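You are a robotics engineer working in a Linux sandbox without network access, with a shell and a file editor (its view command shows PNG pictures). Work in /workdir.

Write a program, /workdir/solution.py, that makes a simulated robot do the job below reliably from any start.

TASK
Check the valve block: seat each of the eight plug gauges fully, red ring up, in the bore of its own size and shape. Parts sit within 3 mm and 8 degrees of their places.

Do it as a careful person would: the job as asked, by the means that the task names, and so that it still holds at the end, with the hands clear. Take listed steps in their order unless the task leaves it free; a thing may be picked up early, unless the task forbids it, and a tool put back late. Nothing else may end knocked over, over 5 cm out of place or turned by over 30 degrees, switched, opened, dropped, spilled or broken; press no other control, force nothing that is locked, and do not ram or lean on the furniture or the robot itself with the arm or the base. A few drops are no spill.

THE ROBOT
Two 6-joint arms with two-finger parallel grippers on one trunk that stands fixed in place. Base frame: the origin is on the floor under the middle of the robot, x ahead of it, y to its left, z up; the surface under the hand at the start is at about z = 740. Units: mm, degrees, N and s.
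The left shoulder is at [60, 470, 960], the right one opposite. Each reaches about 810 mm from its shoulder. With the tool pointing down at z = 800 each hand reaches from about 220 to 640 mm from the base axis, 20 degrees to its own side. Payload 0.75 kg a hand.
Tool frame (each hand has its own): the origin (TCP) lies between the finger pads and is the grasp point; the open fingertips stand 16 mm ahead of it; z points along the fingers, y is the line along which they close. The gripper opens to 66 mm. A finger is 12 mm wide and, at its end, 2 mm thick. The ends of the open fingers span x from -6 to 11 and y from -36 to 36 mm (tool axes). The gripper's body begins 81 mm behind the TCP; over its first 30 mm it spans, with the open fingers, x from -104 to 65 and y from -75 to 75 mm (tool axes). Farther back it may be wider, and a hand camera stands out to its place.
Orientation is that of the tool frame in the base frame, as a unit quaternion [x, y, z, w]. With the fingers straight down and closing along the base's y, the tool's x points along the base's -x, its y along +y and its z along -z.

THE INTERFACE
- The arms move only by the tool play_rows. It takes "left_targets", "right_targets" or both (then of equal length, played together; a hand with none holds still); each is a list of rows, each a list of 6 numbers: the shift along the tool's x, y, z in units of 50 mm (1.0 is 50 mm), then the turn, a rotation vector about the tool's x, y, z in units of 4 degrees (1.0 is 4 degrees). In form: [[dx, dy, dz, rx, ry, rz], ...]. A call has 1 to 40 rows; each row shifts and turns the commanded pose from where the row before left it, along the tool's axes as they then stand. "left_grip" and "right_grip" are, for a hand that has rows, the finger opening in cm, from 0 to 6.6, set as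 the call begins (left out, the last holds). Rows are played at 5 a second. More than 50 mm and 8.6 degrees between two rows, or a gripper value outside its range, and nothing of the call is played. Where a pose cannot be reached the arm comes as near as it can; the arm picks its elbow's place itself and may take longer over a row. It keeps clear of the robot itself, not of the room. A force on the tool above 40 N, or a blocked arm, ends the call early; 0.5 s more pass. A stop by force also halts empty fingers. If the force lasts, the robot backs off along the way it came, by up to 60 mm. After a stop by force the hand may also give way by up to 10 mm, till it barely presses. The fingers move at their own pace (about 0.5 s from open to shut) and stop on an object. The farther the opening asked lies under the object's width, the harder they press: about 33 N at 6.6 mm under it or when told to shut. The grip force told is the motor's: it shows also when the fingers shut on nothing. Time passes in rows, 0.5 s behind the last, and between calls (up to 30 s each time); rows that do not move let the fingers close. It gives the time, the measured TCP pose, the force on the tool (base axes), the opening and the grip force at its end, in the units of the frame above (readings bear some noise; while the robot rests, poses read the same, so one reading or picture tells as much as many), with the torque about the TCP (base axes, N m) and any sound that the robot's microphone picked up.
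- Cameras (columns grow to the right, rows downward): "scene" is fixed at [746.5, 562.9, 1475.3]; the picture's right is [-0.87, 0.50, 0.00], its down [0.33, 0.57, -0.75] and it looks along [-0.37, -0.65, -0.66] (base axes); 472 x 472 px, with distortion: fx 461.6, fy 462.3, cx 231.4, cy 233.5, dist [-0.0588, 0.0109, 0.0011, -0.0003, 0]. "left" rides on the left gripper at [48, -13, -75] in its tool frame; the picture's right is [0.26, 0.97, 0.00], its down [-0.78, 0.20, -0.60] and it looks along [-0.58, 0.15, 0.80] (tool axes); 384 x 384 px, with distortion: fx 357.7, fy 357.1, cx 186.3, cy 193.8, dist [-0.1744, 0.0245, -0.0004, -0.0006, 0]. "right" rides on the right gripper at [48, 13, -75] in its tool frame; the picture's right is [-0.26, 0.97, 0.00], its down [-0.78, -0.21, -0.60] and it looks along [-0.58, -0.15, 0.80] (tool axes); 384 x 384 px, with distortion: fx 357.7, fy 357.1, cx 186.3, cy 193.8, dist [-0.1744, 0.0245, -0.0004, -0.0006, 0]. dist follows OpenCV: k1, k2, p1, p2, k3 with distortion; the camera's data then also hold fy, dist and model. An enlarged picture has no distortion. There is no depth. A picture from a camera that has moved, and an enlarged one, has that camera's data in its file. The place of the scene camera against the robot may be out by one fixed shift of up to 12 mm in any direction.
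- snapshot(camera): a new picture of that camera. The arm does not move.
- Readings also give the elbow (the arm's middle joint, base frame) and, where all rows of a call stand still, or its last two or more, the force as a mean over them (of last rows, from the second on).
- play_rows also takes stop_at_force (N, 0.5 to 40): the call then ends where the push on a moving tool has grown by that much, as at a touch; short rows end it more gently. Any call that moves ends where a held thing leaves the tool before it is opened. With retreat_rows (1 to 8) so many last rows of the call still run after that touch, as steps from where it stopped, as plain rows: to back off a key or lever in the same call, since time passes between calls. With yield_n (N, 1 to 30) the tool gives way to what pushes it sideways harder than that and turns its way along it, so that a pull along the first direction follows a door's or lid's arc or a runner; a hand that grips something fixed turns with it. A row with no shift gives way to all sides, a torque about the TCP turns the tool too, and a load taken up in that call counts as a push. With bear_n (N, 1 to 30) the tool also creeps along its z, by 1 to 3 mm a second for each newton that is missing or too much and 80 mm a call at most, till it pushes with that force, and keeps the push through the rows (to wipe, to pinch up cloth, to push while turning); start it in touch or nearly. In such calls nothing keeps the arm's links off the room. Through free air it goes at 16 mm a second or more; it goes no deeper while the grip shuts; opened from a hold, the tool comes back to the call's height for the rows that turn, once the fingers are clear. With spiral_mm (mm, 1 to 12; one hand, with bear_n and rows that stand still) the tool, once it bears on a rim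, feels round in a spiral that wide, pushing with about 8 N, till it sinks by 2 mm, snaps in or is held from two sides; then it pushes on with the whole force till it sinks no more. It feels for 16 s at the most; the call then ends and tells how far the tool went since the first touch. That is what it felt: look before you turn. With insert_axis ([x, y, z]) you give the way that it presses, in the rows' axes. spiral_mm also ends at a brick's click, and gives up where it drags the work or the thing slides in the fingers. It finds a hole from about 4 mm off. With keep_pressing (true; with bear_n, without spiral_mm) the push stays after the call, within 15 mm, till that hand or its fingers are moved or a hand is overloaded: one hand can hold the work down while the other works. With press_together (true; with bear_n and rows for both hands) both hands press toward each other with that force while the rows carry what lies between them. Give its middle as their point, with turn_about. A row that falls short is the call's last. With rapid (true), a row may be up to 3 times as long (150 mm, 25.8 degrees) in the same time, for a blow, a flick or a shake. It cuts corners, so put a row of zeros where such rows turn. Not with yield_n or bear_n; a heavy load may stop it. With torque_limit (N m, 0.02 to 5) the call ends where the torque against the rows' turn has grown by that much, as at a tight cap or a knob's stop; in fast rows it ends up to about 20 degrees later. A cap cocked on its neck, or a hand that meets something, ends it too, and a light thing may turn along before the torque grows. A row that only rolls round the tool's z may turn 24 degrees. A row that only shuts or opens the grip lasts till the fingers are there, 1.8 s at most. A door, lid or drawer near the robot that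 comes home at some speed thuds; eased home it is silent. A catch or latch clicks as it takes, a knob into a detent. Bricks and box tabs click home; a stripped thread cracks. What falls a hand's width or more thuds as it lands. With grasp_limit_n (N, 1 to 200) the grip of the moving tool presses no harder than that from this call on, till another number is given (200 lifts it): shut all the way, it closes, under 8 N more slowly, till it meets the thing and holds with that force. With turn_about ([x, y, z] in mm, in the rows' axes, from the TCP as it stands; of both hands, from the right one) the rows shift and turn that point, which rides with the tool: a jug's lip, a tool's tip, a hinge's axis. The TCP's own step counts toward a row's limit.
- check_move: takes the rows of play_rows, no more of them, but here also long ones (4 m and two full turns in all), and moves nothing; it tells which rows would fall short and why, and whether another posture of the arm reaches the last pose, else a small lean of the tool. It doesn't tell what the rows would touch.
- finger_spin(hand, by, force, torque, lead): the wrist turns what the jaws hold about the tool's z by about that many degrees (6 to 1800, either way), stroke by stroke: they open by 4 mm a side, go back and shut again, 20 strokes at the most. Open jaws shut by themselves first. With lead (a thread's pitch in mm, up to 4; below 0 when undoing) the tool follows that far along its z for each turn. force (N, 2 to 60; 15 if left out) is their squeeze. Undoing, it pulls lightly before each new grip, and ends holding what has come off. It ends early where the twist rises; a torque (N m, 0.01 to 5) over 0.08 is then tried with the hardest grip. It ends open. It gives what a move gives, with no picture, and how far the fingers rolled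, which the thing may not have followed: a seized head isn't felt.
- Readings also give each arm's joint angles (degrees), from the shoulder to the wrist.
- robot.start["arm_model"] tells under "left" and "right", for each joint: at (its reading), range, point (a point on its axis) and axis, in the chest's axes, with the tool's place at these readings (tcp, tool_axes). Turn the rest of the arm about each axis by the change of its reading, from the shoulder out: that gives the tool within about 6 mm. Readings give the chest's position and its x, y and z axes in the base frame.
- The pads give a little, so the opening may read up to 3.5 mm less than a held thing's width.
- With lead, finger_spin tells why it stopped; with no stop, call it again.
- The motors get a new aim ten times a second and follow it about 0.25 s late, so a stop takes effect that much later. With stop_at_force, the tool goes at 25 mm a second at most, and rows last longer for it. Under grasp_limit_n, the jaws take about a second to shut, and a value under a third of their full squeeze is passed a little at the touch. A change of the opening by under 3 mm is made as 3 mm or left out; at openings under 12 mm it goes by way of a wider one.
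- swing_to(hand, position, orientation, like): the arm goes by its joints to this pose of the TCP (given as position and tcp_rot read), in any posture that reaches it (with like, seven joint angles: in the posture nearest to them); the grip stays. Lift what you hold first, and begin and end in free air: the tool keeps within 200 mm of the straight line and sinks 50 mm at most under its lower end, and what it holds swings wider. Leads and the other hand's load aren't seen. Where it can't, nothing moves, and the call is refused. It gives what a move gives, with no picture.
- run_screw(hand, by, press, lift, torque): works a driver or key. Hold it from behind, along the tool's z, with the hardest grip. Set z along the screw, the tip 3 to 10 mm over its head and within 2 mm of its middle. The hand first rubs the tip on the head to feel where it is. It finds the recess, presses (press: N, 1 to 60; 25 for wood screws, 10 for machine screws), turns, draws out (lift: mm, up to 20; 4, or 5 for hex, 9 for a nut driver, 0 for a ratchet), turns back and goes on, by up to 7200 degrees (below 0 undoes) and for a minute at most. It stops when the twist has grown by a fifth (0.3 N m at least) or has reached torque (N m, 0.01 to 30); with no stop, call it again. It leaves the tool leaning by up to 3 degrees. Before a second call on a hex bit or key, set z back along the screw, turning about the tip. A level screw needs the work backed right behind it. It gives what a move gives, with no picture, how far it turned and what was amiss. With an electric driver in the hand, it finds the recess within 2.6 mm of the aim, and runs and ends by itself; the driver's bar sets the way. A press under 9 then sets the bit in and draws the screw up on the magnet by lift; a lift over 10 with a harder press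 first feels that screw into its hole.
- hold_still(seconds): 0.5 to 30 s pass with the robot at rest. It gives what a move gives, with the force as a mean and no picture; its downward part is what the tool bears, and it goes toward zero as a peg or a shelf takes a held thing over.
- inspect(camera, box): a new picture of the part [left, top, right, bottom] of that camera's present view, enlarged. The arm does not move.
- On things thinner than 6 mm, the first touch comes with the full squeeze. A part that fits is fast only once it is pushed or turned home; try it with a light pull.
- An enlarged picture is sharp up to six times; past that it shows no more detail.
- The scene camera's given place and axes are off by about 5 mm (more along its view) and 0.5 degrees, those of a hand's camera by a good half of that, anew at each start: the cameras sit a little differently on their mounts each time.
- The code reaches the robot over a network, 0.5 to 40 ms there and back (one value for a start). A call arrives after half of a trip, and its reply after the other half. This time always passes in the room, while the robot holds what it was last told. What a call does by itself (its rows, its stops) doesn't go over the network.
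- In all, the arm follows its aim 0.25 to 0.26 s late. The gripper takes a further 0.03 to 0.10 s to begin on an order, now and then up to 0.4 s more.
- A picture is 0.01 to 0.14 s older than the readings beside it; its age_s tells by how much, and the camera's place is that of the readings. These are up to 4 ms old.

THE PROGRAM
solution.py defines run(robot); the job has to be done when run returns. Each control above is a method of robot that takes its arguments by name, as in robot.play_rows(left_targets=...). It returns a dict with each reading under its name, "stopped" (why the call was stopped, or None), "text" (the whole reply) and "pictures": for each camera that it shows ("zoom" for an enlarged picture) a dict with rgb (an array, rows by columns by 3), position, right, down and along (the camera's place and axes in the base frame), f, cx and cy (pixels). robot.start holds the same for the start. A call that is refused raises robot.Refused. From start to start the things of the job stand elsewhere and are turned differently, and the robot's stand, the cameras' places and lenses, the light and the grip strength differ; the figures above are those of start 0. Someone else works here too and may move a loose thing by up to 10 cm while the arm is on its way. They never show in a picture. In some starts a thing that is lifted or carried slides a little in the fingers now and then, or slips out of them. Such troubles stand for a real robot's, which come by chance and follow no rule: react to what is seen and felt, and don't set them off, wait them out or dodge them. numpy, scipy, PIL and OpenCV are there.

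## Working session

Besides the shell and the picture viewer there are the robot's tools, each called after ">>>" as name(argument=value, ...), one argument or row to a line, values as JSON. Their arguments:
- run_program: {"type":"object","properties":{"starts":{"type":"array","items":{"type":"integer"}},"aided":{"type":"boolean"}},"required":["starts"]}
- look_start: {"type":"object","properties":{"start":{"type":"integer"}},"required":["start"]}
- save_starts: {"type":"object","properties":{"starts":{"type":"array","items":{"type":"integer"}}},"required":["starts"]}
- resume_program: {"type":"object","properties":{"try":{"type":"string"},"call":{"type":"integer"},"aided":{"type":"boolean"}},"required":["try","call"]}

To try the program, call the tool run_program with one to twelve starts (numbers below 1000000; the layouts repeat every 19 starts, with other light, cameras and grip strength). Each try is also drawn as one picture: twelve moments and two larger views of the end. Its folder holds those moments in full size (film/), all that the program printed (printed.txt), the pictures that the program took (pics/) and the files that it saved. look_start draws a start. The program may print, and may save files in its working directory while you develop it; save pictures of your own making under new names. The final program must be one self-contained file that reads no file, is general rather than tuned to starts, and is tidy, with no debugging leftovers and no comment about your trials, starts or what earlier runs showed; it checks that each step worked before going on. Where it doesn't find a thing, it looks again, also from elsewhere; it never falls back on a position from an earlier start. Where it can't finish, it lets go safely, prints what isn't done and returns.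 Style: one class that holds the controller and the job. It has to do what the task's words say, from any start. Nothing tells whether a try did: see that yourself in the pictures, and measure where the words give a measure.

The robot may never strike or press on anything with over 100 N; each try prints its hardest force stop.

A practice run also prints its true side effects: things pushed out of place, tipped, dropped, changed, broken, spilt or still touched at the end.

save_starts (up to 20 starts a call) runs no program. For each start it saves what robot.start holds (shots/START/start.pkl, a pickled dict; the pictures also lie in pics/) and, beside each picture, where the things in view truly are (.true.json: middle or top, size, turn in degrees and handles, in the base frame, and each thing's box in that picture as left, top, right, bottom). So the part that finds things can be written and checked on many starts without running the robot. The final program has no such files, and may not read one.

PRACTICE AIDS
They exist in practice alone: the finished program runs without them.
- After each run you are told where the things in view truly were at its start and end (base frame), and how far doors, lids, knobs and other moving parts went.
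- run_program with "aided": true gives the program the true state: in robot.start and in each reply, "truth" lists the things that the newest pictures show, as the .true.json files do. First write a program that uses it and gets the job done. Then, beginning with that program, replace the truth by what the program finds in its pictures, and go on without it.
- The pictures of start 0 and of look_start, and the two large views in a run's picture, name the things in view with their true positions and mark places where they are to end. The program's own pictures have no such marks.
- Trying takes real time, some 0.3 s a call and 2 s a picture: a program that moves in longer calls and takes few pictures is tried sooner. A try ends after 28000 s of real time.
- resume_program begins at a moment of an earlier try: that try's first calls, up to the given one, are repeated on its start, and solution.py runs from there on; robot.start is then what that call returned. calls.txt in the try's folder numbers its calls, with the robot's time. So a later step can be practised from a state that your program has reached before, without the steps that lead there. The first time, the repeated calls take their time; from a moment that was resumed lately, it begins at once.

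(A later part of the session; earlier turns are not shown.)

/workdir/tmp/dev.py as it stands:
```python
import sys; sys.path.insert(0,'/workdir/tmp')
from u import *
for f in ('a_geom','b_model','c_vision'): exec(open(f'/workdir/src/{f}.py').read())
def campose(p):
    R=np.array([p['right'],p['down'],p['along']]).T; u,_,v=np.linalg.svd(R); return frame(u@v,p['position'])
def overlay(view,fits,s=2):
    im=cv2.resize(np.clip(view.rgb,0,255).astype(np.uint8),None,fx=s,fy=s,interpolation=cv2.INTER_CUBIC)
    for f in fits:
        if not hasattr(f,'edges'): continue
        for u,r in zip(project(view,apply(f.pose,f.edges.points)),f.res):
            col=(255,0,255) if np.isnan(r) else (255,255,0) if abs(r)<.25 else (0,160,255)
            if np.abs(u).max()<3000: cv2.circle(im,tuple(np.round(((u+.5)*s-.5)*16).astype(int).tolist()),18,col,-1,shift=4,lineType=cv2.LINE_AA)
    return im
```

View /workdir/tmp/z.png

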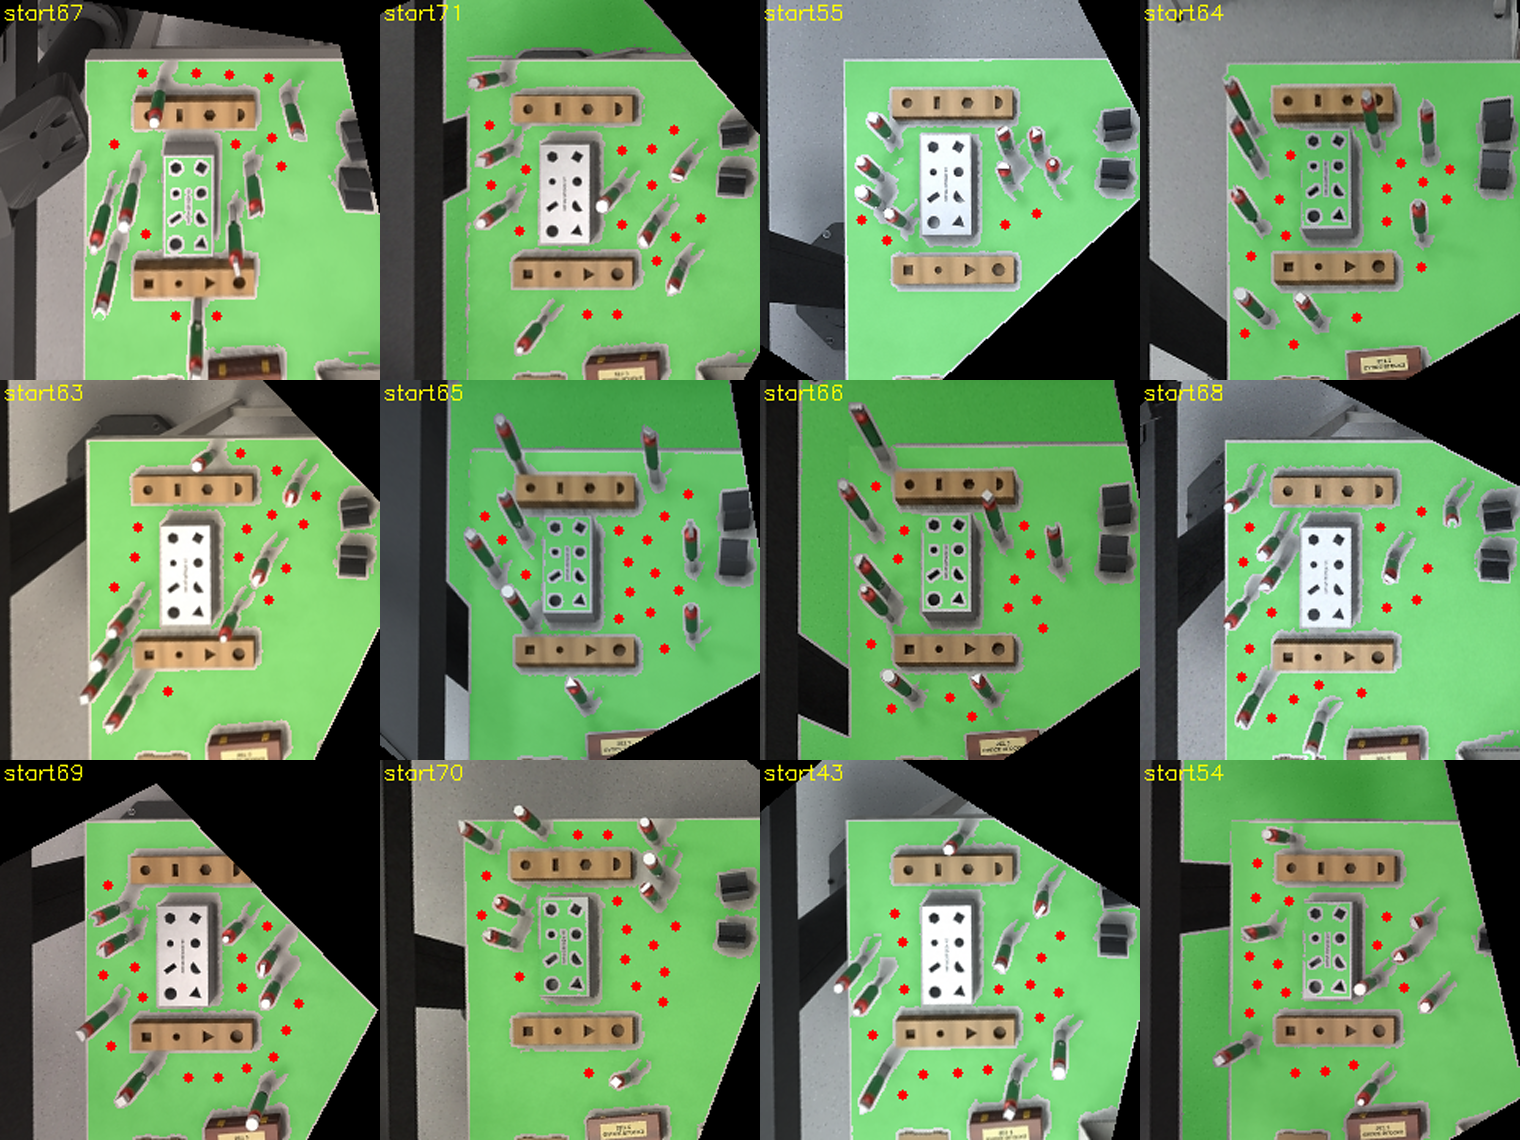

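>>> run_program(
  starts=[43,64,67,71,72,73,74,75],
  aided=true,
)

```text
start 43: the program ran to its end; ended at 515 s after 513 calls; force stops 0; side effects: none; picture: runs/045_start43/film.png
truly, at the start (base frame, mm): square plug gauge middle [570.0, 81.0, 781.0], turned 32.0 degrees; small round plug gauge middle [311.0, -100.0, 781.0], turned -91.0 degrees; triangle plug gauge middle [319.0, 67.0, 781.0], turned -86.0 degrees; large round plug gauge middle [657.0, 10.0, 781.0], turned 13.0 degrees; medium round plug gauge middle [280.0, -141.0, 781.0], turned -168.0 degrees; flat plug gauge middle [628.0, -270.0, 781.0], turned -53.0 degrees; hexagon plug gauge middle [472.0, -377.0, 781.0], turned -11.0 degrees; half round plug gauge middle [557.0, -172.0, 781.0], turned -146.0 degrees; gauge holder middle [458.0, -317.0, 748.0], turned -90.0 degrees; valve block middle [448.0, -162.0, 753.0], turned -90.0 degrees; gauge holder middle [458.0, -7.0, 748.0], turned -90.0 degrees; brown mailer right inner wall middle [390.0, 220.0, 741.0], turned to 0.0 degrees (shut 90.0, open 0.0); brown mailer right wall top middle [390.0, 247.0, 741.0], turned to 0.0 degrees (shut 90.0, open 0.0); brown mailer right front ear middle [314.0, 280.0, 741.0], turned to -0.0 degrees (shut 90.0, open 0.0); brown mailer right outer wall middle [390.0, 275.0, 741.0], turned to -0.0 degrees (shut 90.0, open 0.0); gauge block case middle [553.0, 178.0, 752.0], turned -4.0 degrees
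truly, at the end (base frame, mm): square plug gauge middle [471.0, -231.0, 789.0], turned -60.0 degrees; small round plug gauge middle [425.0, -185.0, 789.0], turned -93.0 degrees; triangle plug gauge middle [471.0, -93.0, 789.0], turned -50.0 degrees; large round plug gauge middle [425.0, -93.0, 789.0], turned 150.0 degrees; medium round plug gauge middle [471.0, -185.0, 789.0], turned -141.0 degrees; flat plug gauge middle [425.0, -139.0, 789.0], turned -35.0 degrees; hexagon plug gauge middle [425.0, -231.0, 789.0], turned -10.0 degrees; half round plug gauge middle [471.0, -139.0, 789.0], turned 55.0 degrees; brown mailer left front ear middle [314.0, 496.0, 741.0], turned to -0.0 degrees (shut 90.0, open 0.0); brown mailer left inner wall middle [390.0, 556.0, 741.0], turned to 0.0 degrees (shut 90.0, open 0.0); brown mailer left wall top middle [390.0, 529.0, 741.0], turned to 0.0 degrees (shut 90.0, open 0.0); brown mailer left outer wall middle [390.0, 501.0, 741.0], turned to -0.0 degrees (shut 90.0, open 0.0); brown mailer front wall middle [313.0, 388.0, 741.0], turned to 0.0 degrees (shut 90.0, open 0.0); brown mailer left back ear middle [466.0, 496.0, 741.0], turned to 0.0 degrees (shut 90.0, open 0.0); brown mailer middle [390.0, 388.0, 741.0], turned -90.0 degrees; brown mailer back wall middle [467.0, 388.0, 741.0], turned to -0.0 degrees (shut 90.0, open 0.0)
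truly, parts that move: brown mailer right inner wall turns from 90 (shut) to 0 (open) degrees: 0 at the start, 0 to 0 on the way, 0 at the end; brown mailer right wall top turns from 90 (shut) to 0 (open) degrees: 0 at the start, 0 to 0 on the way, 0 at the end; brown mailer right front ear turns from 90 (shut) to 0 (open) degrees: -0 at the start, -0 to -0 on the way, -0 at the end; brown mailer right outer wall turns from 90 (shut) to 0 (open) degrees: -0 at the start, -0 to -0 on the way, -0 at the end; brown mailer left front ear turns from 90 (shut) to 0 (open) degrees: -0 at the start, -0 to -0 on the way, -0 at the end; brown mailer left inner wall turns from 90 (shut) to 0 (open) degrees: 0 at the start, 0 to 0 on the way, 0 at the end; brown mailer left wall top turns from 90 (shut) to 0 (open) degrees: 0 at the start, 0 to 0 on the way, 0 at the end; brown mailer left outer wall turns from 90 (shut) to 0 (open) degrees: -0 at the start, -0 to -0 on the way, -0 at the end
All eight gauges are seated.
END t=515 c=513 pictures 207 cpu 66

start 64: the program ran to its end; ended at 572 s after 562 calls; force stops 0; side effects: plug gauge square on the floor; picture: runs/045_start64/film.png
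truly, at the start (base frame, mm): square plug gauge middle [474.0, 140.0, 781.0], turned 128.0 degrees; small round plug gauge middle [671.0, -17.0, 781.0], turned -18.0 degrees; triangle plug gauge middle [686.0, -180.0, 781.0], turned 45.0 degrees; large round plug gauge middle [373.0, 133.0, 781.0], turned 7.0 degrees; medium round plug gauge middle [585.0, -199.0, 781.0], turned 58.0 degrees; flat plug gauge middle [363.0, -42.0, 781.0], turned -120.0 degrees; hexagon plug gauge middle [352.0, -228.0, 781.0], turned 92.0 degrees; half round plug gauge middle [361.0, -161.0, 781.0], turned 123.0 degrees; gauge holder middle [508.0, -267.0, 748.0], turned -90.0 degrees; valve block middle [498.0, -112.0, 753.0], turned -90.0 degrees; gauge holder middle [508.0, 43.0, 748.0], turned -90.0 degrees; brown mailer right inner wall middle [440.0, 270.0, 741.0], turned to 0.0 degrees (shut 90.0, open 0.0); brown mailer right front ear middle [364.0, 330.0, 741.0], turned to -0.0 degrees (shut 90.0, open 0.0); brown mailer right wall top middle [440.0, 297.0, 741.0], turned to 0.0 degrees (shut 90.0, open 0.0); vee block middle [813.0, -222.0, 757.0], turned -97.0 degrees
truly, at the end (base frame, mm): square plug gauge middle [158.0, -124.0, 41.0], turned -121.0 degrees; small round plug gauge middle [475.0, -135.0, 789.0], turned 75.0 degrees; triangle plug gauge middle [521.0, -43.0, 789.0], turned 70.0 degrees; large round plug gauge middle [475.0, -43.0, 789.0], turned -121.0 degrees; medium round plug gauge middle [521.0, -135.0, 789.0], turned 75.0 degrees; flat plug gauge middle [475.0, -89.0, 789.0], turned 145.0 degrees; hexagon plug gauge middle [475.0, -181.0, 789.0], turned -130.0 degrees; half round plug gauge middle [521.0, -89.0, 789.0], turned 55.0 degrees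; brown mailer front wall middle [363.0, 438.0, 741.0], turned to 0.0 degrees (shut 90.0, open 0.0); brown mailer middle [440.0, 438.0, 741.0], turned -90.0 degrees; brown mailer right front ear middle [364.0, 330.0, 741.0], turned to -0.0 degrees (shut 90.0, open 0.0); brown mailer right outer wall middle [440.0, 325.0, 741.0], turned to -0.0 degrees (shut 90.0, open 0.0); brown mailer left lid wing middle [594.0, 533.0, 741.0], turned to 0.0 degrees (shut 90.0, open 0.0); brown mailer right wall top middle [440.0, 297.0, 741.0], turned to 0.0 degrees (shut 90.0, open 0.0); label feeder middle [614.0, 678.0, 777.0], turned -90.0 degrees; brown mailer lid middle [592.0, 438.0, 741.0], turned to -0.0 degrees (shut 90.0, open 0.0)
truly, parts that move: brown mailer right inner wall turns from 90 (shut) to 0 (open) degrees: 0 at the start, 0 to 0 on the way, 0 at the end; brown mailer right front ear turns from 90 (shut) to 0 (open) degrees: -0 at the start, -0 to -0 on the way, -0 at the end; brown mailer right wall top turns from 90 (shut) to 0 (open) degrees: 0 at the start, 0 to 0 on the way, 0 at the end; brown mailer front wall turns from 90 (shut) to 0 (open) degrees: 0 at the start, 0 to 0 on the way, 0 at the end; brown mailer right outer wall turns from 90 (shut) to 0 (open) degrees: -0 at the start, -0 to -0 on the way, -0 at the end; brown mailer left lid wing turns from 90 (shut) to 0 (open) degrees: 0 at the start, 0 to 0 on the way, 0 at the end; brown mailer lid turns from 90 (shut) to 0 (open) degrees: -0 at the start, -0 to -0 on the way, -0 at the end; brown mailer right back ear turns from 90 (shut) to 0 (open) degrees: 0 at the start, 0 to 0 on the way, 0 at the end
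Looking again: the right arm was stopped: stopped in row 8 (right hand): the held thing left the tool; the commanded pose is now the measured one
Looking again: the gauge has left the fingers
Looking again: the right arm was stopped: stopped in row 5 (right hand): the held thing left the tool; the commanded pose is now the measured one
Looking again: the gauge has left the fingers
Not seated: square
END t=572 c=562 pictures 239 cpu 65

start 67: the program ran to its end; ended at 514 s after 520 calls; force stops 0; side effects: none; picture: runs/045_start67/film.png
truly, at the start (base frame, mm): square plug gauge middle [464.0, 103.0, 781.0], turned 14.0 degrees; small round plug gauge middle [298.0, -111.0, 781.0], turned 150.0 degrees; triangle plug gauge middle [564.0, -160.0, 781.0], turned -151.0 degrees; large round plug gauge middle [308.0, -5.0, 781.0], turned -23.0 degrees; medium round plug gauge middle [395.0, -315.0, 781.0], turned 163.0 degrees; flat plug gauge middle [531.0, -75.0, 781.0], turned 76.0 degrees; hexagon plug gauge middle [346.0, -146.0, 781.0], turned 76.0 degrees; half round plug gauge middle [633.0, -289.0, 781.0], turned -164.0 degrees; gauge holder middle [458.0, 43.0, 748.0], turned -90.0 degrees; gauge holder middle [458.0, -267.0, 748.0], turned -90.0 degrees; valve block middle [448.0, -112.0, 753.0], turned -90.0 degrees; brown mailer right inner wall middle [390.0, 270.0, 741.0], turned to 0.0 degrees (shut 90.0, open 0.0); brown mailer right wall top middle [390.0, 297.0, 741.0], turned to 0.0 degrees (shut 90.0, open 0.0); gauge block case middle [553.0, 228.0, 752.0], turned -4.0 degrees; brown mailer right outer wall middle [390.0, 325.0, 741.0], turned to -0.0 degrees (shut 90.0, open 0.0); brown mailer right back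 ear middle [466.0, 330.0, 741.0], turned to 0.0 degrees (shut 90.0, open 0.0)
truly, at the end (base frame, mm): square plug gauge middle [471.0, -181.0, 789.0], turned 30.0 degrees; small round plug gauge middle [425.0, -135.0, 789.0], turned -74.0 degrees; triangle plug gauge middle [471.0, -43.0, 789.0], turned -170.0 degrees; large round plug gauge middle [425.0, -43.0, 789.0], turned -28.0 degrees; medium round plug gauge middle [471.0, -135.0, 789.0], turned 169.0 degrees; flat plug gauge middle [425.0, -89.0, 789.0], turned 145.0 degrees; hexagon plug gauge middle [425.0, -181.0, 789.0], turned -70.0 degrees; half round plug gauge middle [471.0, -89.0, 789.0], turned 55.0 degrees; brown mailer left front ear middle [314.0, 546.0, 741.0], turned to -0.0 degrees (shut 90.0, open 0.0); brown mailer left wall top middle [390.0, 579.0, 741.0], turned to 0.0 degrees (shut 90.0, open 0.0); brown mailer left outer wall middle [390.0, 551.0, 741.0], turned to -0.0 degrees (shut 90.0, open 0.0); brown mailer left inner wall middle [390.0, 606.0, 741.0], turned to 0.0 degrees (shut 90.0, open 0.0); brown mailer front wall middle [313.0, 438.0, 741.0], turned to 0.0 degrees (shut 90.0, open 0.0); brown mailer middle [390.0, 438.0, 741.0], turned -90.0 degrees; brown mailer left back ear middle [466.0, 546.0, 741.0], turned to 0.0 degrees (shut 90.0, open 0.0); brown mailer back wall middle [467.0, 438.0, 741.0], turned to -0.0 degrees (shut 90.0, open 0.0)
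truly, parts that move: brown mailer right inner wall turns from 90 (shut) to 0 (open) degrees: 0 at the start, 0 to 0 on the way, 0 at the end; brown mailer right wall top turns from 90 (shut) to 0 (open) degrees: 0 at the start, 0 to 0 on the way, 0 at the end; brown mailer right outer wall turns from 90 (shut) to 0 (open) degrees: -0 at the start, -0 to -0 on the way, -0 at the end; brown mailer right back ear turns from 90 (shut) to 0 (open) degrees: 0 at the start, 0 to 0 on the way, 0 at the end; brown mailer left outer wall turns from 90 (shut) to 0 (open) degrees: -0 at the start, -0 to -0 on the way, -0 at the end; brown mailer back wall turns from 90 (shut) to 0 (open) degrees: -0 at the start, -0 to -0 on the way, -0 at the end; brown mailer left lid wing turns from 90 (shut) to 0 (open) degrees: 0 at the start, 0 to 0 on the way, 0 at the end; brown mailer lid turns from 90 (shut) to 0 (open) degrees: -0 at the start, -0 to -0 on the way, -0 at the end
All eight gauges are seated.
END t=513 c=520 pictures 209 cpu 64

start 71: the program ran to its end; ended at 494 s after 472 calls; force stops 0; side effects: none; picture: runs/045_start71/film.png
truly, at the start (base frame, mm): square plug gauge middle [281.0, -90.0, 781.0], turned 97.0 degrees; small round plug gauge middle [348.0, 234.0, 781.0], turned -174.0 degrees; triangle plug gauge middle [610.0, 130.0, 781.0], turned 39.0 degrees; large round plug gauge middle [489.0, -13.0, 781.0], turned -174.0 degrees; medium round plug gauge middle [281.0, 16.0, 781.0], turned 41.0 degrees; flat plug gauge middle [618.0, -65.0, 781.0], turned -161.0 degrees; hexagon plug gauge middle [269.0, -226.0, 781.0], turned -147.0 degrees; half round plug gauge middle [561.0, 47.0, 781.0], turned 60.0 degrees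; gauge holder middle [408.0, -167.0, 748.0], turned -90.0 degrees; valve block middle [398.0, -12.0, 753.0], turned -90.0 degrees; gauge holder middle [408.0, 143.0, 748.0], turned -90.0 degrees; brown mailer right inner wall middle [340.0, 370.0, 741.0], turned to 0.0 degrees (shut 90.0, open 0.0); vee block middle [713.0, -122.0, 757.0], turned -97.0 degrees; brown mailer right wall top middle [340.0, 397.0, 741.0], turned to 0.0 degrees (shut 90.0, open 0.0)
truly, at the end (base frame, mm): square plug gauge middle [421.0, -81.0, 789.0], turned -60.0 degrees; small round plug gauge middle [375.0, -35.0, 789.0], turned 180.0 degrees; triangle plug gauge middle [421.0, 57.0, 789.0], turned -50.0 degrees; large round plug gauge middle [375.0, 57.0, 789.0], turned -162.0 degrees; medium round plug gauge middle [421.0, -35.0, 789.0], turned 23.0 degrees; flat plug gauge middle [375.0, 11.0, 789.0], turned -34.0 degrees; hexagon plug gauge middle [375.0, -81.0, 789.0], turned -10.0 degrees; half round plug gauge middle [421.0, 11.0, 789.0], turned 55.0 degrees; brown mailer middle [340.0, 538.0, 741.0], turned -90.0 degrees; brown mailer front wall middle [263.0, 538.0, 741.0], turned to 0.0 degrees (shut 90.0, open 0.0); brown mailer left front ear middle [264.0, 646.0, 741.0], turned to -0.0 degrees (shut 90.0, open 0.0); brown mailer left outer wall middle [340.0, 651.0, 741.0], turned to -0.0 degrees (shut 90.0, open 0.0); brown mailer back wall middle [417.0, 538.0, 741.0], turned to -0.0 degrees (shut 90.0, open 0.0); brown mailer left wall top middle [340.0, 679.0, 741.0], turned to 0.0 degrees (shut 90.0, open 0.0); brown mailer right front ear middle [264.0, 430.0, 741.0], turned to -0.0 degrees (shut 90.0, open 0.0); brown mailer right outer wall middle [340.0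, 425.0, 741.0], turned to -0.0 degrees (shut 90.0, open 0.0)
truly, parts that move: brown mailer right inner wall turns from 90 (shut) to 0 (open) degrees: 0 at the start, 0 to 0 on the way, 0 at the end; brown mailer right wall top turns from 90 (shut) to 0 (open) degrees: 0 at the start, 0 to 0 on the way, 0 at the end; brown mailer front wall turns from 90 (shut) to 0 (open) degrees: 0 at the start, 0 to 0 on the way, 0 at the end; brown mailer left front ear turns from 90 (shut) to 0 (open) degrees: -0 at the start, -0 to -0 on the way, -0 at the end; brown mailer left outer wall turns from 90 (shut) to 0 (open) degrees: -0 at the start, -0 to -0 on the way, -0 at the end; brown mailer back wall turns from 90 (shut) to 0 (open) degrees: -0 at the start, -0 to -0 on the way, -0 at the end; brown mailer left wall top turns from 90 (shut) to 0 (open) degrees: 0 at the start, 0 to 0 on the way, 0 at the end; brown mailer left back ear turns from 90 (shut) to 0 (open) degrees: 0 at the start, 0 to 0 on the way, 0 at the end
All eight gauges are seated.
END t=494 c=472 pictures 195 cpu 51

start 72: the program ran to its end; ended at 1138 s after 1171 calls; force stops 0; side effects: none; picture: runs/045_start72/film.png
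truly, at the start (base frame, mm): square plug gauge middle [545.0, 161.0, 781.0], turned -93.0 degrees; small round plug gauge middle [625.0, 190.0, 781.0], turned 82.0 degrees; triangle plug gauge middle [325.0, 2.0, 781.0], turned -72.0 degrees; large round plug gauge middle [350.0, 141.0, 781.0], turned -178.0 degrees; medium round plug gauge middle [347.0, 58.0, 781.0], turned -31.0 degrees; flat plug gauge middle [291.0, -67.0, 781.0], turned -121.0 degrees; hexagon plug gauge middle [640.0, 120.0, 781.0], turned 100.0 degrees; half round plug gauge middle [500.0, -122.0, 781.0], turned -66.0 degrees; gauge holder middle [458.0, 243.0, 748.0], turned -90.0 degrees; brown mailer right inner wall middle [390.0, 470.0, 741.0], turned to 0.0 degrees (shut 90.0, open 0.0); gauge block case middle [553.0, 428.0, 752.0], turned -4.0 degrees; brown mailer right wall top middle [390.0, 497.0, 741.0], turned to 0.0 degrees (shut 90.0, open 0.0); brown mailer right outer wall middle [390.0, 525.0, 741.0], turned to -0.0 degrees (shut 90.0, open 0.0); brown mailer right back ear middle [466.0, 530.0, 741.0], turned to 0.0 degrees (shut 90.0, open 0.0); valve block middle [448.0, 88.0, 753.0], turned -90.0 degrees; gauge holder middle [458.0, -67.0, 748.0], turned -90.0 degrees
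truly, at the end (base frame, mm): square plug gauge middle [471.0, 19.0, 789.0], turned -150.0 degrees; small round plug gauge middle [425.0, 65.0, 789.0], turned 56.0 degrees; triangle plug gauge middle [471.0, 157.0, 789.0], turned -170.0 degrees; large round plug gauge middle [425.0, 157.0, 789.0], turned -160.0 degrees; medium round plug gauge middle [471.0, 65.0, 789.0], turned -19.0 degrees; flat plug gauge middle [425.0, 111.0, 789.0], turned -35.0 degrees; hexagon plug gauge middle [425.0, 19.0, 789.0], turned 51.0 degrees; half round plug gauge middle [471.0, 111.0, 789.0], turned 55.0 degrees; brown mailer right outer wall middle [390.0, 525.0, 741.0], turned to -0.0 degrees (shut 90.0, open 0.0); brown mailer middle [390.0, 638.0, 741.0], turned -90.0 degrees; brown mailer right wall top middle [390.0, 497.0, 741.0], turned to 0.0 degrees (shut 90.0, open 0.0); brown mailer right inner wall middle [390.0, 470.0, 741.0], turned to 0.0 degrees (shut 90.0, open 0.0); brown mailer right back ear middle [466.0, 530.0, 741.0], turned to 0.0 degrees (shut 90.0, open 0.0); brown mailer back wall middle [467.0, 638.0, 741.0], turned to -0.0 degrees (shut 90.0, open 0.0); brown mailer right lid wing middle [544.0, 543.0, 741.0], turned to 0.0 degrees (shut 90.0, open 0.0); brown mailer lid middle [542.0, 638.0, 741.0], turned to -0.0 degrees (shut 90.0, open 0.0)
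truly, parts that move: brown mailer right inner wall turns from 90 (shut) to 0 (open) degrees: 0 at the start, 0 to 0 on the way, 0 at the end; brown mailer right wall top turns from 90 (shut) to 0 (open) degrees: 0 at the start, 0 to 0 on the way, 0 at the end; brown mailer right outer wall turns from 90 (shut) to 0 (open) degrees: -0 at the start, -0 to -0 on the way, -0 at the end; brown mailer right back ear turns from 90 (shut) to 0 (open) degrees: 0 at the start, 0 to 0 on the way, 0 at the end; brown mailer back wall turns from 90 (shut) to 0 (open) degrees: -0 at the start, -0 to -0 on the way, -0 at the end; brown mailer right lid wing turns from 90 (shut) to 0 (open) degrees: 0 at the start, 0 to 0 on the way, 0 at the end; brown mailer lid turns from 90 (shut) to 0 (open) degrees: -0 at the start, -0 to -0 on the way, -0 at the end; brown mailer right front ear turns from 90 (shut) to 0 (open) degrees: -0 at the start, -0 to -0 on the way, -0 at the end
Looking again: something on the table has moved
Looking again: something on the table has moved
Looking again: a gauge isn't where it was
Looking again: something on the table has moved
Looking again: a gauge isn't where it was
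Looking again: a gauge isn't where it was
Looking again: a gauge isn't where it was
Looking again: something on the table has moved
Looking again: a gauge isn't where it was
Looking again: something on the table has moved
Looking again: the left arm was stopped: stopped in row 6 (left hand): the held thing left the tool; the commanded pose is now the measured one
Looking again: the gauge has left the fingers
Looking again: a gauge isn't where it was
Looking again: a gauge isn't where it was
Looking again: a gauge isn't where it was
Looking again: the block isn't where it was
Looking again: the block isn't where it was
All eight gauges are seated.
END t=1138 c=1171 pictures 650 cpu 156

start 73: the program ran to its end; ended at 741 s after 794 calls; force stops 0; side effects: none; picture: runs/045_start73/film.png
truly, at the start (base frame, mm): square plug gauge middle [286.0, 273.0, 781.0], turned -125.0 degrees; small round plug gauge middle [533.0, 346.0, 781.0], turned -65.0 degrees; triangle plug gauge middle [598.0, 91.0, 781.0], turned -58.0 degrees; large round plug gauge middle [530.0, 148.0, 781.0], turned 25.0 degrees; medium round plug gauge middle [367.0, -124.0, 781.0], turned 117.0 degrees; flat plug gauge middle [330.0, 53.0, 781.0], turned -134.0 degrees; hexagon plug gauge middle [644.0, 179.0, 781.0], turned -79.0 degrees; half round plug gauge middle [626.0, 31.0, 781.0], turned 62.0 degrees; gauge holder middle [458.0, -67.0, 748.0], turned -90.0 degrees; gauge holder middle [458.0, 243.0, 748.0], turned -90.0 degrees; valve block middle [448.0, 88.0, 753.0], turned -90.0 degrees; brown mailer right inner wall middle [390.0, 470.0, 741.0], turned to 0.0 degrees (shut 90.0, open 0.0); gauge block case middle [553.0, 428.0, 752.0], turned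 -4.0 degrees; brown mailer right wall top middle [390.0, 497.0, 741.0], turned to 0.0 degrees (shut 90.0, open 0.0); brown mailer right outer wall middle [390.0, 525.0, 741.0], turned to -0.0 degrees (shut 90.0, open 0.0); brown mailer right back ear middle [465.0, 531.0, 741.0], turned to 0.0 degrees (shut 90.0, open 0.0)
truly, at the end (base frame, mm): square plug gauge middle [471.0, 19.0, 789.0], turned 120.0 degrees; small round plug gauge middle [425.0, 65.0, 789.0], turned -110.0 degrees; triangle plug gauge middle [471.0, 157.0, 789.0], turned -50.0 degrees; large round plug gauge middle [425.0, 157.0, 789.0], turned 16.0 degrees; medium round plug gauge middle [471.0, 65.0, 789.0], turned 133.0 degrees; flat plug gauge middle [425.0, 111.0, 789.0], turned -35.0 degrees; hexagon plug gauge middle [425.0, 19.0, 789.0], turned -70.0 degrees; half round plug gauge middle [769.0, 126.0, 752.0], turned -40.0 degrees; brown mailer right front ear middle [314.0, 531.0, 741.0], turned to -0.0 degrees (shut 90.0, open 0.0); brown mailer middle [390.0, 638.0, 741.0], turned -90.0 degrees; brown mailer right outer wall middle [390.0, 525.0, 741.0], turned to -0.0 degrees (shut 90.0, open 0.0); brown mailer right wall top middle [390.0, 497.0, 741.0], turned to 0.0 degrees (shut 90.0, open 0.0); brown mailer right inner wall middle [390.0, 470.0, 741.0], turned to 0.0 degrees (shut 90.0, open 0.0); brown mailer right back ear middle [465.0, 531.0, 741.0], turned to 0.0 degrees (shut 90.0, open 0.0); brown mailer back wall middle [467.0, 638.0, 741.0], turned to -0.0 degrees (shut 90.0, open 0.0); brown mailer right lid wing middle [543.0, 544.0, 741.0], turned to 0.0 degrees (shut 90.0, open 0.0)
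truly, parts that move: brown mailer right inner wall turns from 90 (shut) to 0 (open) degrees: 0 at the start, 0 to 0 on the way, 0 at the end; brown mailer right wall top turns from 90 (shut) to 0 (open) degrees: 0 at the start, 0 to 0 on the way, 0 at the end; brown mailer right outer wall turns from 90 (shut) to 0 (open) degrees: -0 at the start, -0 to -0 on the way, -0 at the end; brown mailer right back ear turns from 90 (shut) to 0 (open) degrees: 0 at the start, 0 to 0 on the way, 0 at the end; brown mailer right front ear turns from 90 (shut) to 0 (open) degrees: -0 at the start, -0 to -0 on the way, -0 at the end; brown mailer back wall turns from 90 (shut) to 0 (open) degrees: -0 at the start, -0 to -0 on the way, -0 at the end; brown mailer right lid wing turns from 90 (shut) to 0 (open) degrees: 0 at the start, 0 to 0 on the way, 0 at the end; brown mailer left outer wall turns from 90 (shut) to 0 (open) degrees: -0 at the start, -0 to -0 on the way, -0 at the end
Looking again: something is in the way of the gauge
Looking again: a gauge isn't where it was
Looking again: a gauge isn't where it was
Not seated: half round
END t=738 c=794 pictures 339 cpu 60

start 74: the program ran to its end; ended at 554 s after 688 calls; force stops 0; side effects: none; picture: runs/045_start74/film.png
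truly, at the start (base frame, mm): square plug gauge middle [389.0, -207.0, 781.0], turned -71.0 degrees; small round plug gauge middle [694.0, -130.0, 781.0], turned -159.0 degrees; triangle plug gauge middle [666.0, -181.0, 781.0], turned 152.0 degrees; large round plug gauge middle [368.0, -81.0, 781.0], turned 76.0 degrees; medium round plug gauge middle [368.0, -133.0, 781.0], turned -89.0 degrees; flat plug gauge middle [610.0, -184.0, 781.0], turned 146.0 degrees; hexagon plug gauge middle [415.0, -44.0, 781.0], turned -14.0 degrees; half round plug gauge middle [611.0, -123.0, 781.0], turned -178.0 degrees; gauge holder middle [508.0, 43.0, 748.0], turned -90.0 degrees; valve block middle [498.0, -112.0, 753.0], turned -90.0 degrees; brown mailer right inner wall middle [440.0, 270.0, 741.0], turned to 0.0 degrees (shut 90.0, open 0.0); brown mailer right wall top middle [440.0, 297.0, 741.0], turned to 0.0 degrees (shut 90.0, open 0.0); brown mailer right front ear middle [364.0, 330.0, 741.0], turned to -0.0 degrees (shut 90.0, open 0.0); gauge holder middle [508.0, -267.0, 748.0], turned -90.0 degrees; brown mailer right outer wall middle [440.0, 325.0, 741.0], turned to -0.0 degrees (shut 90.0, open 0.0); gauge block case middle [603.0, 228.0, 752.0], turned -4.0 degrees
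truly, at the end (base frame, mm): square plug gauge middle [521.0, -181.0, 789.0], turned -60.0 degrees; small round plug gauge middle [475.0, -135.0, 789.0], turned -139.0 degrees; triangle plug gauge middle [521.0, -43.0, 789.0], turned -170.0 degrees; large round plug gauge middle [475.0, -43.0, 789.0], turned 75.0 degrees; medium round plug gauge middle [521.0, -135.0, 789.0], turned -105.0 degrees; flat plug gauge middle [475.0, -89.0, 789.0], turned 145.0 degrees; hexagon plug gauge middle [475.0, -181.0, 789.0], turned -10.0 degrees; half round plug gauge middle [521.0, -89.0, 789.0], turned 55.0 degrees; brown mailer left front ear middle [364.0, 546.0, 741.0], turned to -0.0 degrees (shut 90.0, open 0.0); brown mailer left wall top middle [440.0, 579.0, 741.0], turned to 0.0 degrees (shut 90.0, open 0.0); brown mailer left inner wall middle [440.0, 606.0, 741.0], turned to 0.0 degrees (shut 90.0, open 0.0); brown mailer left outer wall middle [440.0, 551.0, 741.0], turned to -0.0 degrees (shut 90.0, open 0.0); brown mailer front wall middle [363.0, 438.0, 741.0], turned to 0.0 degrees (shut 90.0, open 0.0); brown mailer middle [440.0, 438.0, 741.0], turned -90.0 degrees; brown mailer left back ear middle [516.0, 546.0, 741.0], turned to 0.0 degrees (shut 90.0, open 0.0); brown mailer right front ear middle [364.0, 330.0, 741.0], turned to -0.0 degrees (shut 90.0, open 0.0)
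truly, parts that move: brown mailer right inner wall turns from 90 (shut) to 0 (open) degrees: 0 at the start, 0 to 0 on the way, 0 at the end; brown mailer right wall top turns from 90 (shut) to 0 (open) degrees: 0 at the start, 0 to 0 on the way, 0 at the end; brown mailer right front ear turns from 90 (shut) to 0 (open) degrees: -0 at the start, -0 to -0 on the way, -0 at the end; brown mailer right outer wall turns from 90 (shut) to 0 (open) degrees: -0 at the start, -0 to -0 on the way, -0 at the end; brown mailer left front ear turns from 90 (shut) to 0 (open) degrees: -0 at the start, -0 to -0 on the way, -0 at the end; brown mailer left wall top turns from 90 (shut) to 0 (open) degrees: 0 at the start, 0 to 0 on the way, 0 at the end; brown mailer left outer wall turns from 90 (shut) to 0 (open) degrees: -0 at the start, -0 to -0 on the way, -0 at the end; brown mailer front wall turns from 90 (shut) to 0 (open) degrees: 0 at the start, 0 to 0 on the way, 0 at the end
Looking again: the block isn't where it was
All eight gauges are seated.
END t=554 c=688 pictures 291 cpu 49

start 75: the program ran to its end; ended at 562 s after 606 calls; force stops 0; side effects: none; picture: runs/045_start75/film.png
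truly, at the start (base frame, mm): square plug gauge middle [472.0, 194.0, 781.0], turned -57.0 degrees; small round plug gauge middle [640.0, 25.0, 781.0], turned 45.0 degrees; triangle plug gauge middle [509.0, 1.0, 781.0], turned 177.0 degrees; large round plug gauge middle [574.0, 58.0, 781.0], turned -172.0 degrees; medium round plug gauge middle [265.0, -138.0, 781.0], turned -14.0 degrees; flat plug gauge middle [626.0, -165.0, 781.0], turned 158.0 degrees; hexagon plug gauge middle [508.0, -123.0, 781.0], turned -64.0 degrees; half round plug gauge middle [484.0, -59.0, 781.0], turned 50.0 degrees; valve block middle [398.0, -62.0, 753.0], turned -90.0 degrees; gauge holder middle [408.0, -217.0, 748.0], turned -90.0 degrees; gauge holder middle [408.0, 93.0, 748.0], turned -90.0 degrees; brown mailer right inner wall middle [340.0, 320.0, 741.0], turned to 0.0 degrees (shut 90.0, open 0.0); gauge block case middle [503.0, 278.0, 752.0], turned -4.0 degrees; brown mailer right wall top middle [340.0, 347.0, 741.0], turned to 0.0 degrees (shut 90.0, open 0.0); brown mailer right outer wall middle [340.0, 375.0, 741.0], turned to -0.0 degrees (shut 90.0, open 0.0); brown mailer right front ear middle [264.0, 380.0, 741.0], turned to -0.0 degrees (shut 90.0, open 0.0)
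truly, at the end (base frame, mm): square plug gauge middle [421.0, -131.0, 789.0], turned 30.0 degrees; small round plug gauge middle [375.0, -85.0, 789.0], turned 30.0 degrees; triangle plug gauge middle [421.0, 7.0, 789.0], turned -170.0 degrees; large round plug gauge middle [375.0, 7.0, 789.0], turned 167.0 degrees; medium round plug gauge middle [421.0, -85.0, 789.0], turned -40.0 degrees; flat plug gauge middle [375.0, -39.0, 789.0], turned 145.0 degrees; hexagon plug gauge middle [375.0, -131.0, 789.0], turned -70.0 degrees; half round plug gauge middle [421.0, -39.0, 789.0], turned 55.0 degrees; brown mailer left front ear middle [264.0, 596.0, 741.0], turned to -0.0 degrees (shut 90.0, open 0.0); brown mailer left outer wall middle [340.0, 601.0, 741.0], turned to -0.0 degrees (shut 90.0, open 0.0); brown mailer left wall top middle [340.0, 629.0, 741.0], turned to 0.0 degrees (shut 90.0, open 0.0); brown mailer front wall middle [263.0, 488.0, 741.0], turned to 0.0 degrees (shut 90.0, open 0.0); brown mailer middle [340.0, 488.0, 741.0], turned -90.0 degrees; brown mailer left inner wall middle [340.0, 656.0, 741.0], turned to 0.0 degrees (shut 90.0, open 0.0); brown mailer left back ear middle [416.0, 596.0, 741.0], turned to 0.0 degrees (shut 90.0, open 0.0); brown mailer back wall middle [417.0, 488.0, 741.0], turned to -0.0 degrees (shut 90.0, open 0.0)
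truly, parts that move: brown mailer right inner wall turns from 90 (shut) to 0 (open) degrees: 0 at the start, 0 to 0 on the way, 0 at the end; brown mailer right wall top turns from 90 (shut) to 0 (open) degrees: 0 at the start, 0 to 0 on the way, 0 at the end; brown mailer right outer wall turns from 90 (shut) to 0 (open) degrees: -0 at the start, -0 to -0 on the way, -0 at the end; brown mailer right front ear turns from 90 (shut) to 0 (open) degrees: -0 at the start, -0 to -0 on the way, -0 at the end; brown mailer left front ear turns from 90 (shut) to 0 (open) degrees: -0 at the start, -0 to -0 on the way, -0 at the end; brown mailer left outer wall turns from 90 (shut) to 0 (open) degrees: -0 at the start, -0 to -0 on the way, -0 at the end; brown mailer left wall top turns from 90 (shut) to 0 (open) degrees: 0 at the start, 0 to 0 on the way, 0 at the end; brown mailer front wall turns from 90 (shut) to 0 (open) degrees: 0 at the start, 0 to 0 on the way, 0 at the end
All eight gauges are seated.
END t=561 c=606 pictures 233 cpu 61
```

```bash
cd /workdir/runs; grep -v "^    " 045_start73/trace.txt | cut -c1-170 | head -70; cat ../tmp/show.py
```

```text
SURVEY t=0 c=0
  block [447.1  72.5 766. ] -0.0 spots 10 clutter [array([543.6, 324.5, 766. ])]
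  G triangle [596.8  75.  781. ] tilt 0 margin 0.45 truth ok [-0.3 -0.5  0. ] yaw 0 tilt 0
  G hexagon [643.1 163.2 781. ] tilt 0 margin 0.44 truth ok [ 0.  -0.3  0. ] yaw -0 tilt 0
  G medium round [ 366.1 -140.4  781. ] tilt 0 margin 0.41 truth ok [-0.  -0.9  0. ] yaw -0 tilt 0
  G large round [528.8 132.7 781. ] tilt 0 margin 0.56 truth ok [-0.3  0.1  0. ] yaw 0 tilt 0
  G half round [625.5  13.5 781. ] tilt 0 margin 0.59 truth ok [ 0.4 -2.1  0. ] yaw -1 tilt 0
  G flat [327.8  37.1 781. ] tilt 0 margin 0.31 truth ok [-1.3 -0.5  0. ] yaw -1 tilt 0
  G small round [531.5 330.7 781. ] tilt 0 margin 0.54 truth ok [-0.6  0.2  0. ] yaw 0 tilt 0
  G square [280.2 258.4 781. ] tilt 0 margin 0.74 truth ok [-4.9  0.9  0. ] yaw 0 tilt 0
PICK square left lean 25 az 119 [280.2 258.4 740. ] t=36 c=46
SEAT square t=61 c=59
  -> released
PICK medium round left lean 30 az 3 [ 366.1 -140.4  740. ] t=100 c=108
SEAT medium round t=119 c=124
  -> released
PICK triangle left lean 25 az -2 [596.8  75.  740. ] t=142 c=152
SEAT triangle t=161 c=168
  -> released
PICK flat left lean 0 az 44 [327.8  37.1 740. ] t=191 c=209
SEAT flat t=206 c=221
  -> released
PICK hexagon left lean 25 az -2 [643.1 163.2 740. ] t=232 c=253
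SEAT hexagon t=252 c=265
  -> released
PICK large round left lean 20 az 6 [528.8 132.7 740. ] t=274 c=294
SEAT large round t=293 c=310
  -> released
PICK small round left lean 20 az 1 [531.5 330.7 740. ] t=333 c=368
SEAT small round t=349 c=380
  -> released
PICK half round left lean 52 az -15 [625.5  13.5 740. ] t=369 c=409
STAND half round [495.1 204.5 740. ] t=399 c=437
!! stand something is in the way of the gauge
SURVEY t=416 c=455
  block [447.   72.6 766. ] -0.0 spots 13 clutter []
STAND half round [555.  117.6 740. ] t=425 c=473
!! look_at_gauge a gauge isn't where it was
SURVEY t=445 c=493
  block [447.   72.6 766. ] -0.0 spots 12 clutter []
  G None [579.   54.  751.1] tilt 89 margin 0.00 truth WRONG half round [ 1.  -1.6 -0.9] yaw 179 tilt 90
DRAG 13.0 [579.   54.  751.1] left 120 t=452 c=506
SURVEY t=477 c=522
  block [447.   72.6 766. ] -0.0 spots 10 clutter []
  G None [594.5  78.1 751. ] tilt 89 margin 0.00 truth WRONG half round [ 0.4 -1.5 -0. ] yaw 176 tilt 90
DRAG 13.0 [594.5  78.1 751. ] left -120 t=484 c=535
SURVEY t=509 c=551
  block [447.   72.6 766. ] -0.0 spots 9 clutter []
  G None [625.8  94.4 751.4] tilt 89 margin 0.00 truth WRONG half round [-0.2 -1.2  0.4] yaw -176 tilt 90
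DRAG 13.0 [625.8  94.4 751.4] left 120 t=517 c=564
SURVEY t=541 c=580
  block [447.   72.6 766. ] -0.0 spots 8 clutter []
  G None [640.1 117.3 750.4] tilt 90 margin 0.00 truth WRONG half round [ 1.1 -2.3 -0.6] yaw -176 tilt 90
DRAG 13.0 [640.1 117.3 750.4] left -120 t=548 c=593
SURVEY t=573 c=609
  block [447.   72.6 766. ] -0.0 spots 10 clutter []
  G None [633.9 106.4 744.3] tilt 88 margin 0.00 truth WRONG half round [ 3.9 -8.2 -6.7] yaw -1 tilt 90
PICK None left lean 105 az -52 [628.6 147.  742.7] t=581 c=622
LAY None t=610 c=644
SURVEY t=629 c=659
  block [447.   72.6 766. ] -0.0 spots 10 clutter []
  G None [621.5 270.5 744. ] tilt 92 margin 0.00 truth WRONG half round [ 4.5 -7.  -8. ] yaw -176 tilt 90
PICK None left lean 65 az -117 [649.5 300.5 745.2] t=637 c=672
STAND None [663.  105.6 740. ] t=658 c=684
SURVEY t=685 c=718
  block [447.   72.6 766. ] -0.0 spots 11 clutter []
  G half round [663.6 109.5 781. ] tilt 0 margin 0.56 truth ok [ 0.6 -0.1  0. ] yaw -1 tilt 0
PICK half round left lean 45 az 4 [663.6 109.5 740. ] t=694 c=738
STAND half round [555.  117.6 740. ] t=713 c=750
!! look_at_gauge a gauge isn't where it was
from dev import *
def lg(run): return pickle.load(open(glob.glob(f'/workdir/runs/{run}*/log.pkl')[0],'rb'))
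def vw(j): return prepare(dict(rgb=cv2.imdecode(np.frombuffer(j['jpg'],np.uint8),1),f=j['f'],cx=j['cx'],cy=j['cy']))
def ov(e,k=0,s=2):
    v=vw(e[2][k]); v.rgb=255*(v.rgb/255)**.8; im=overlay(v,[Record(pose=e[4],edges=Record(points=e[5]),res=e[6])],s)
    return cv2.putText(im,'%s %s %.2f'%(e[0],e[1],e[7]),(5,25),0,.9,(255,255,0),2)
if __name__=='__main__':
    ims=[]
    for a in sys.argv[1:]:
        if '_' in a: L=lg(a); continue
        i,k=(a+':0').split(':')[:2]; ims.append(ov(L[int(i)],int(k)))
    save('z.png',mont(ims,3 if len(ims)>4 else 2,500 if len(ims)>4 else 640))
```

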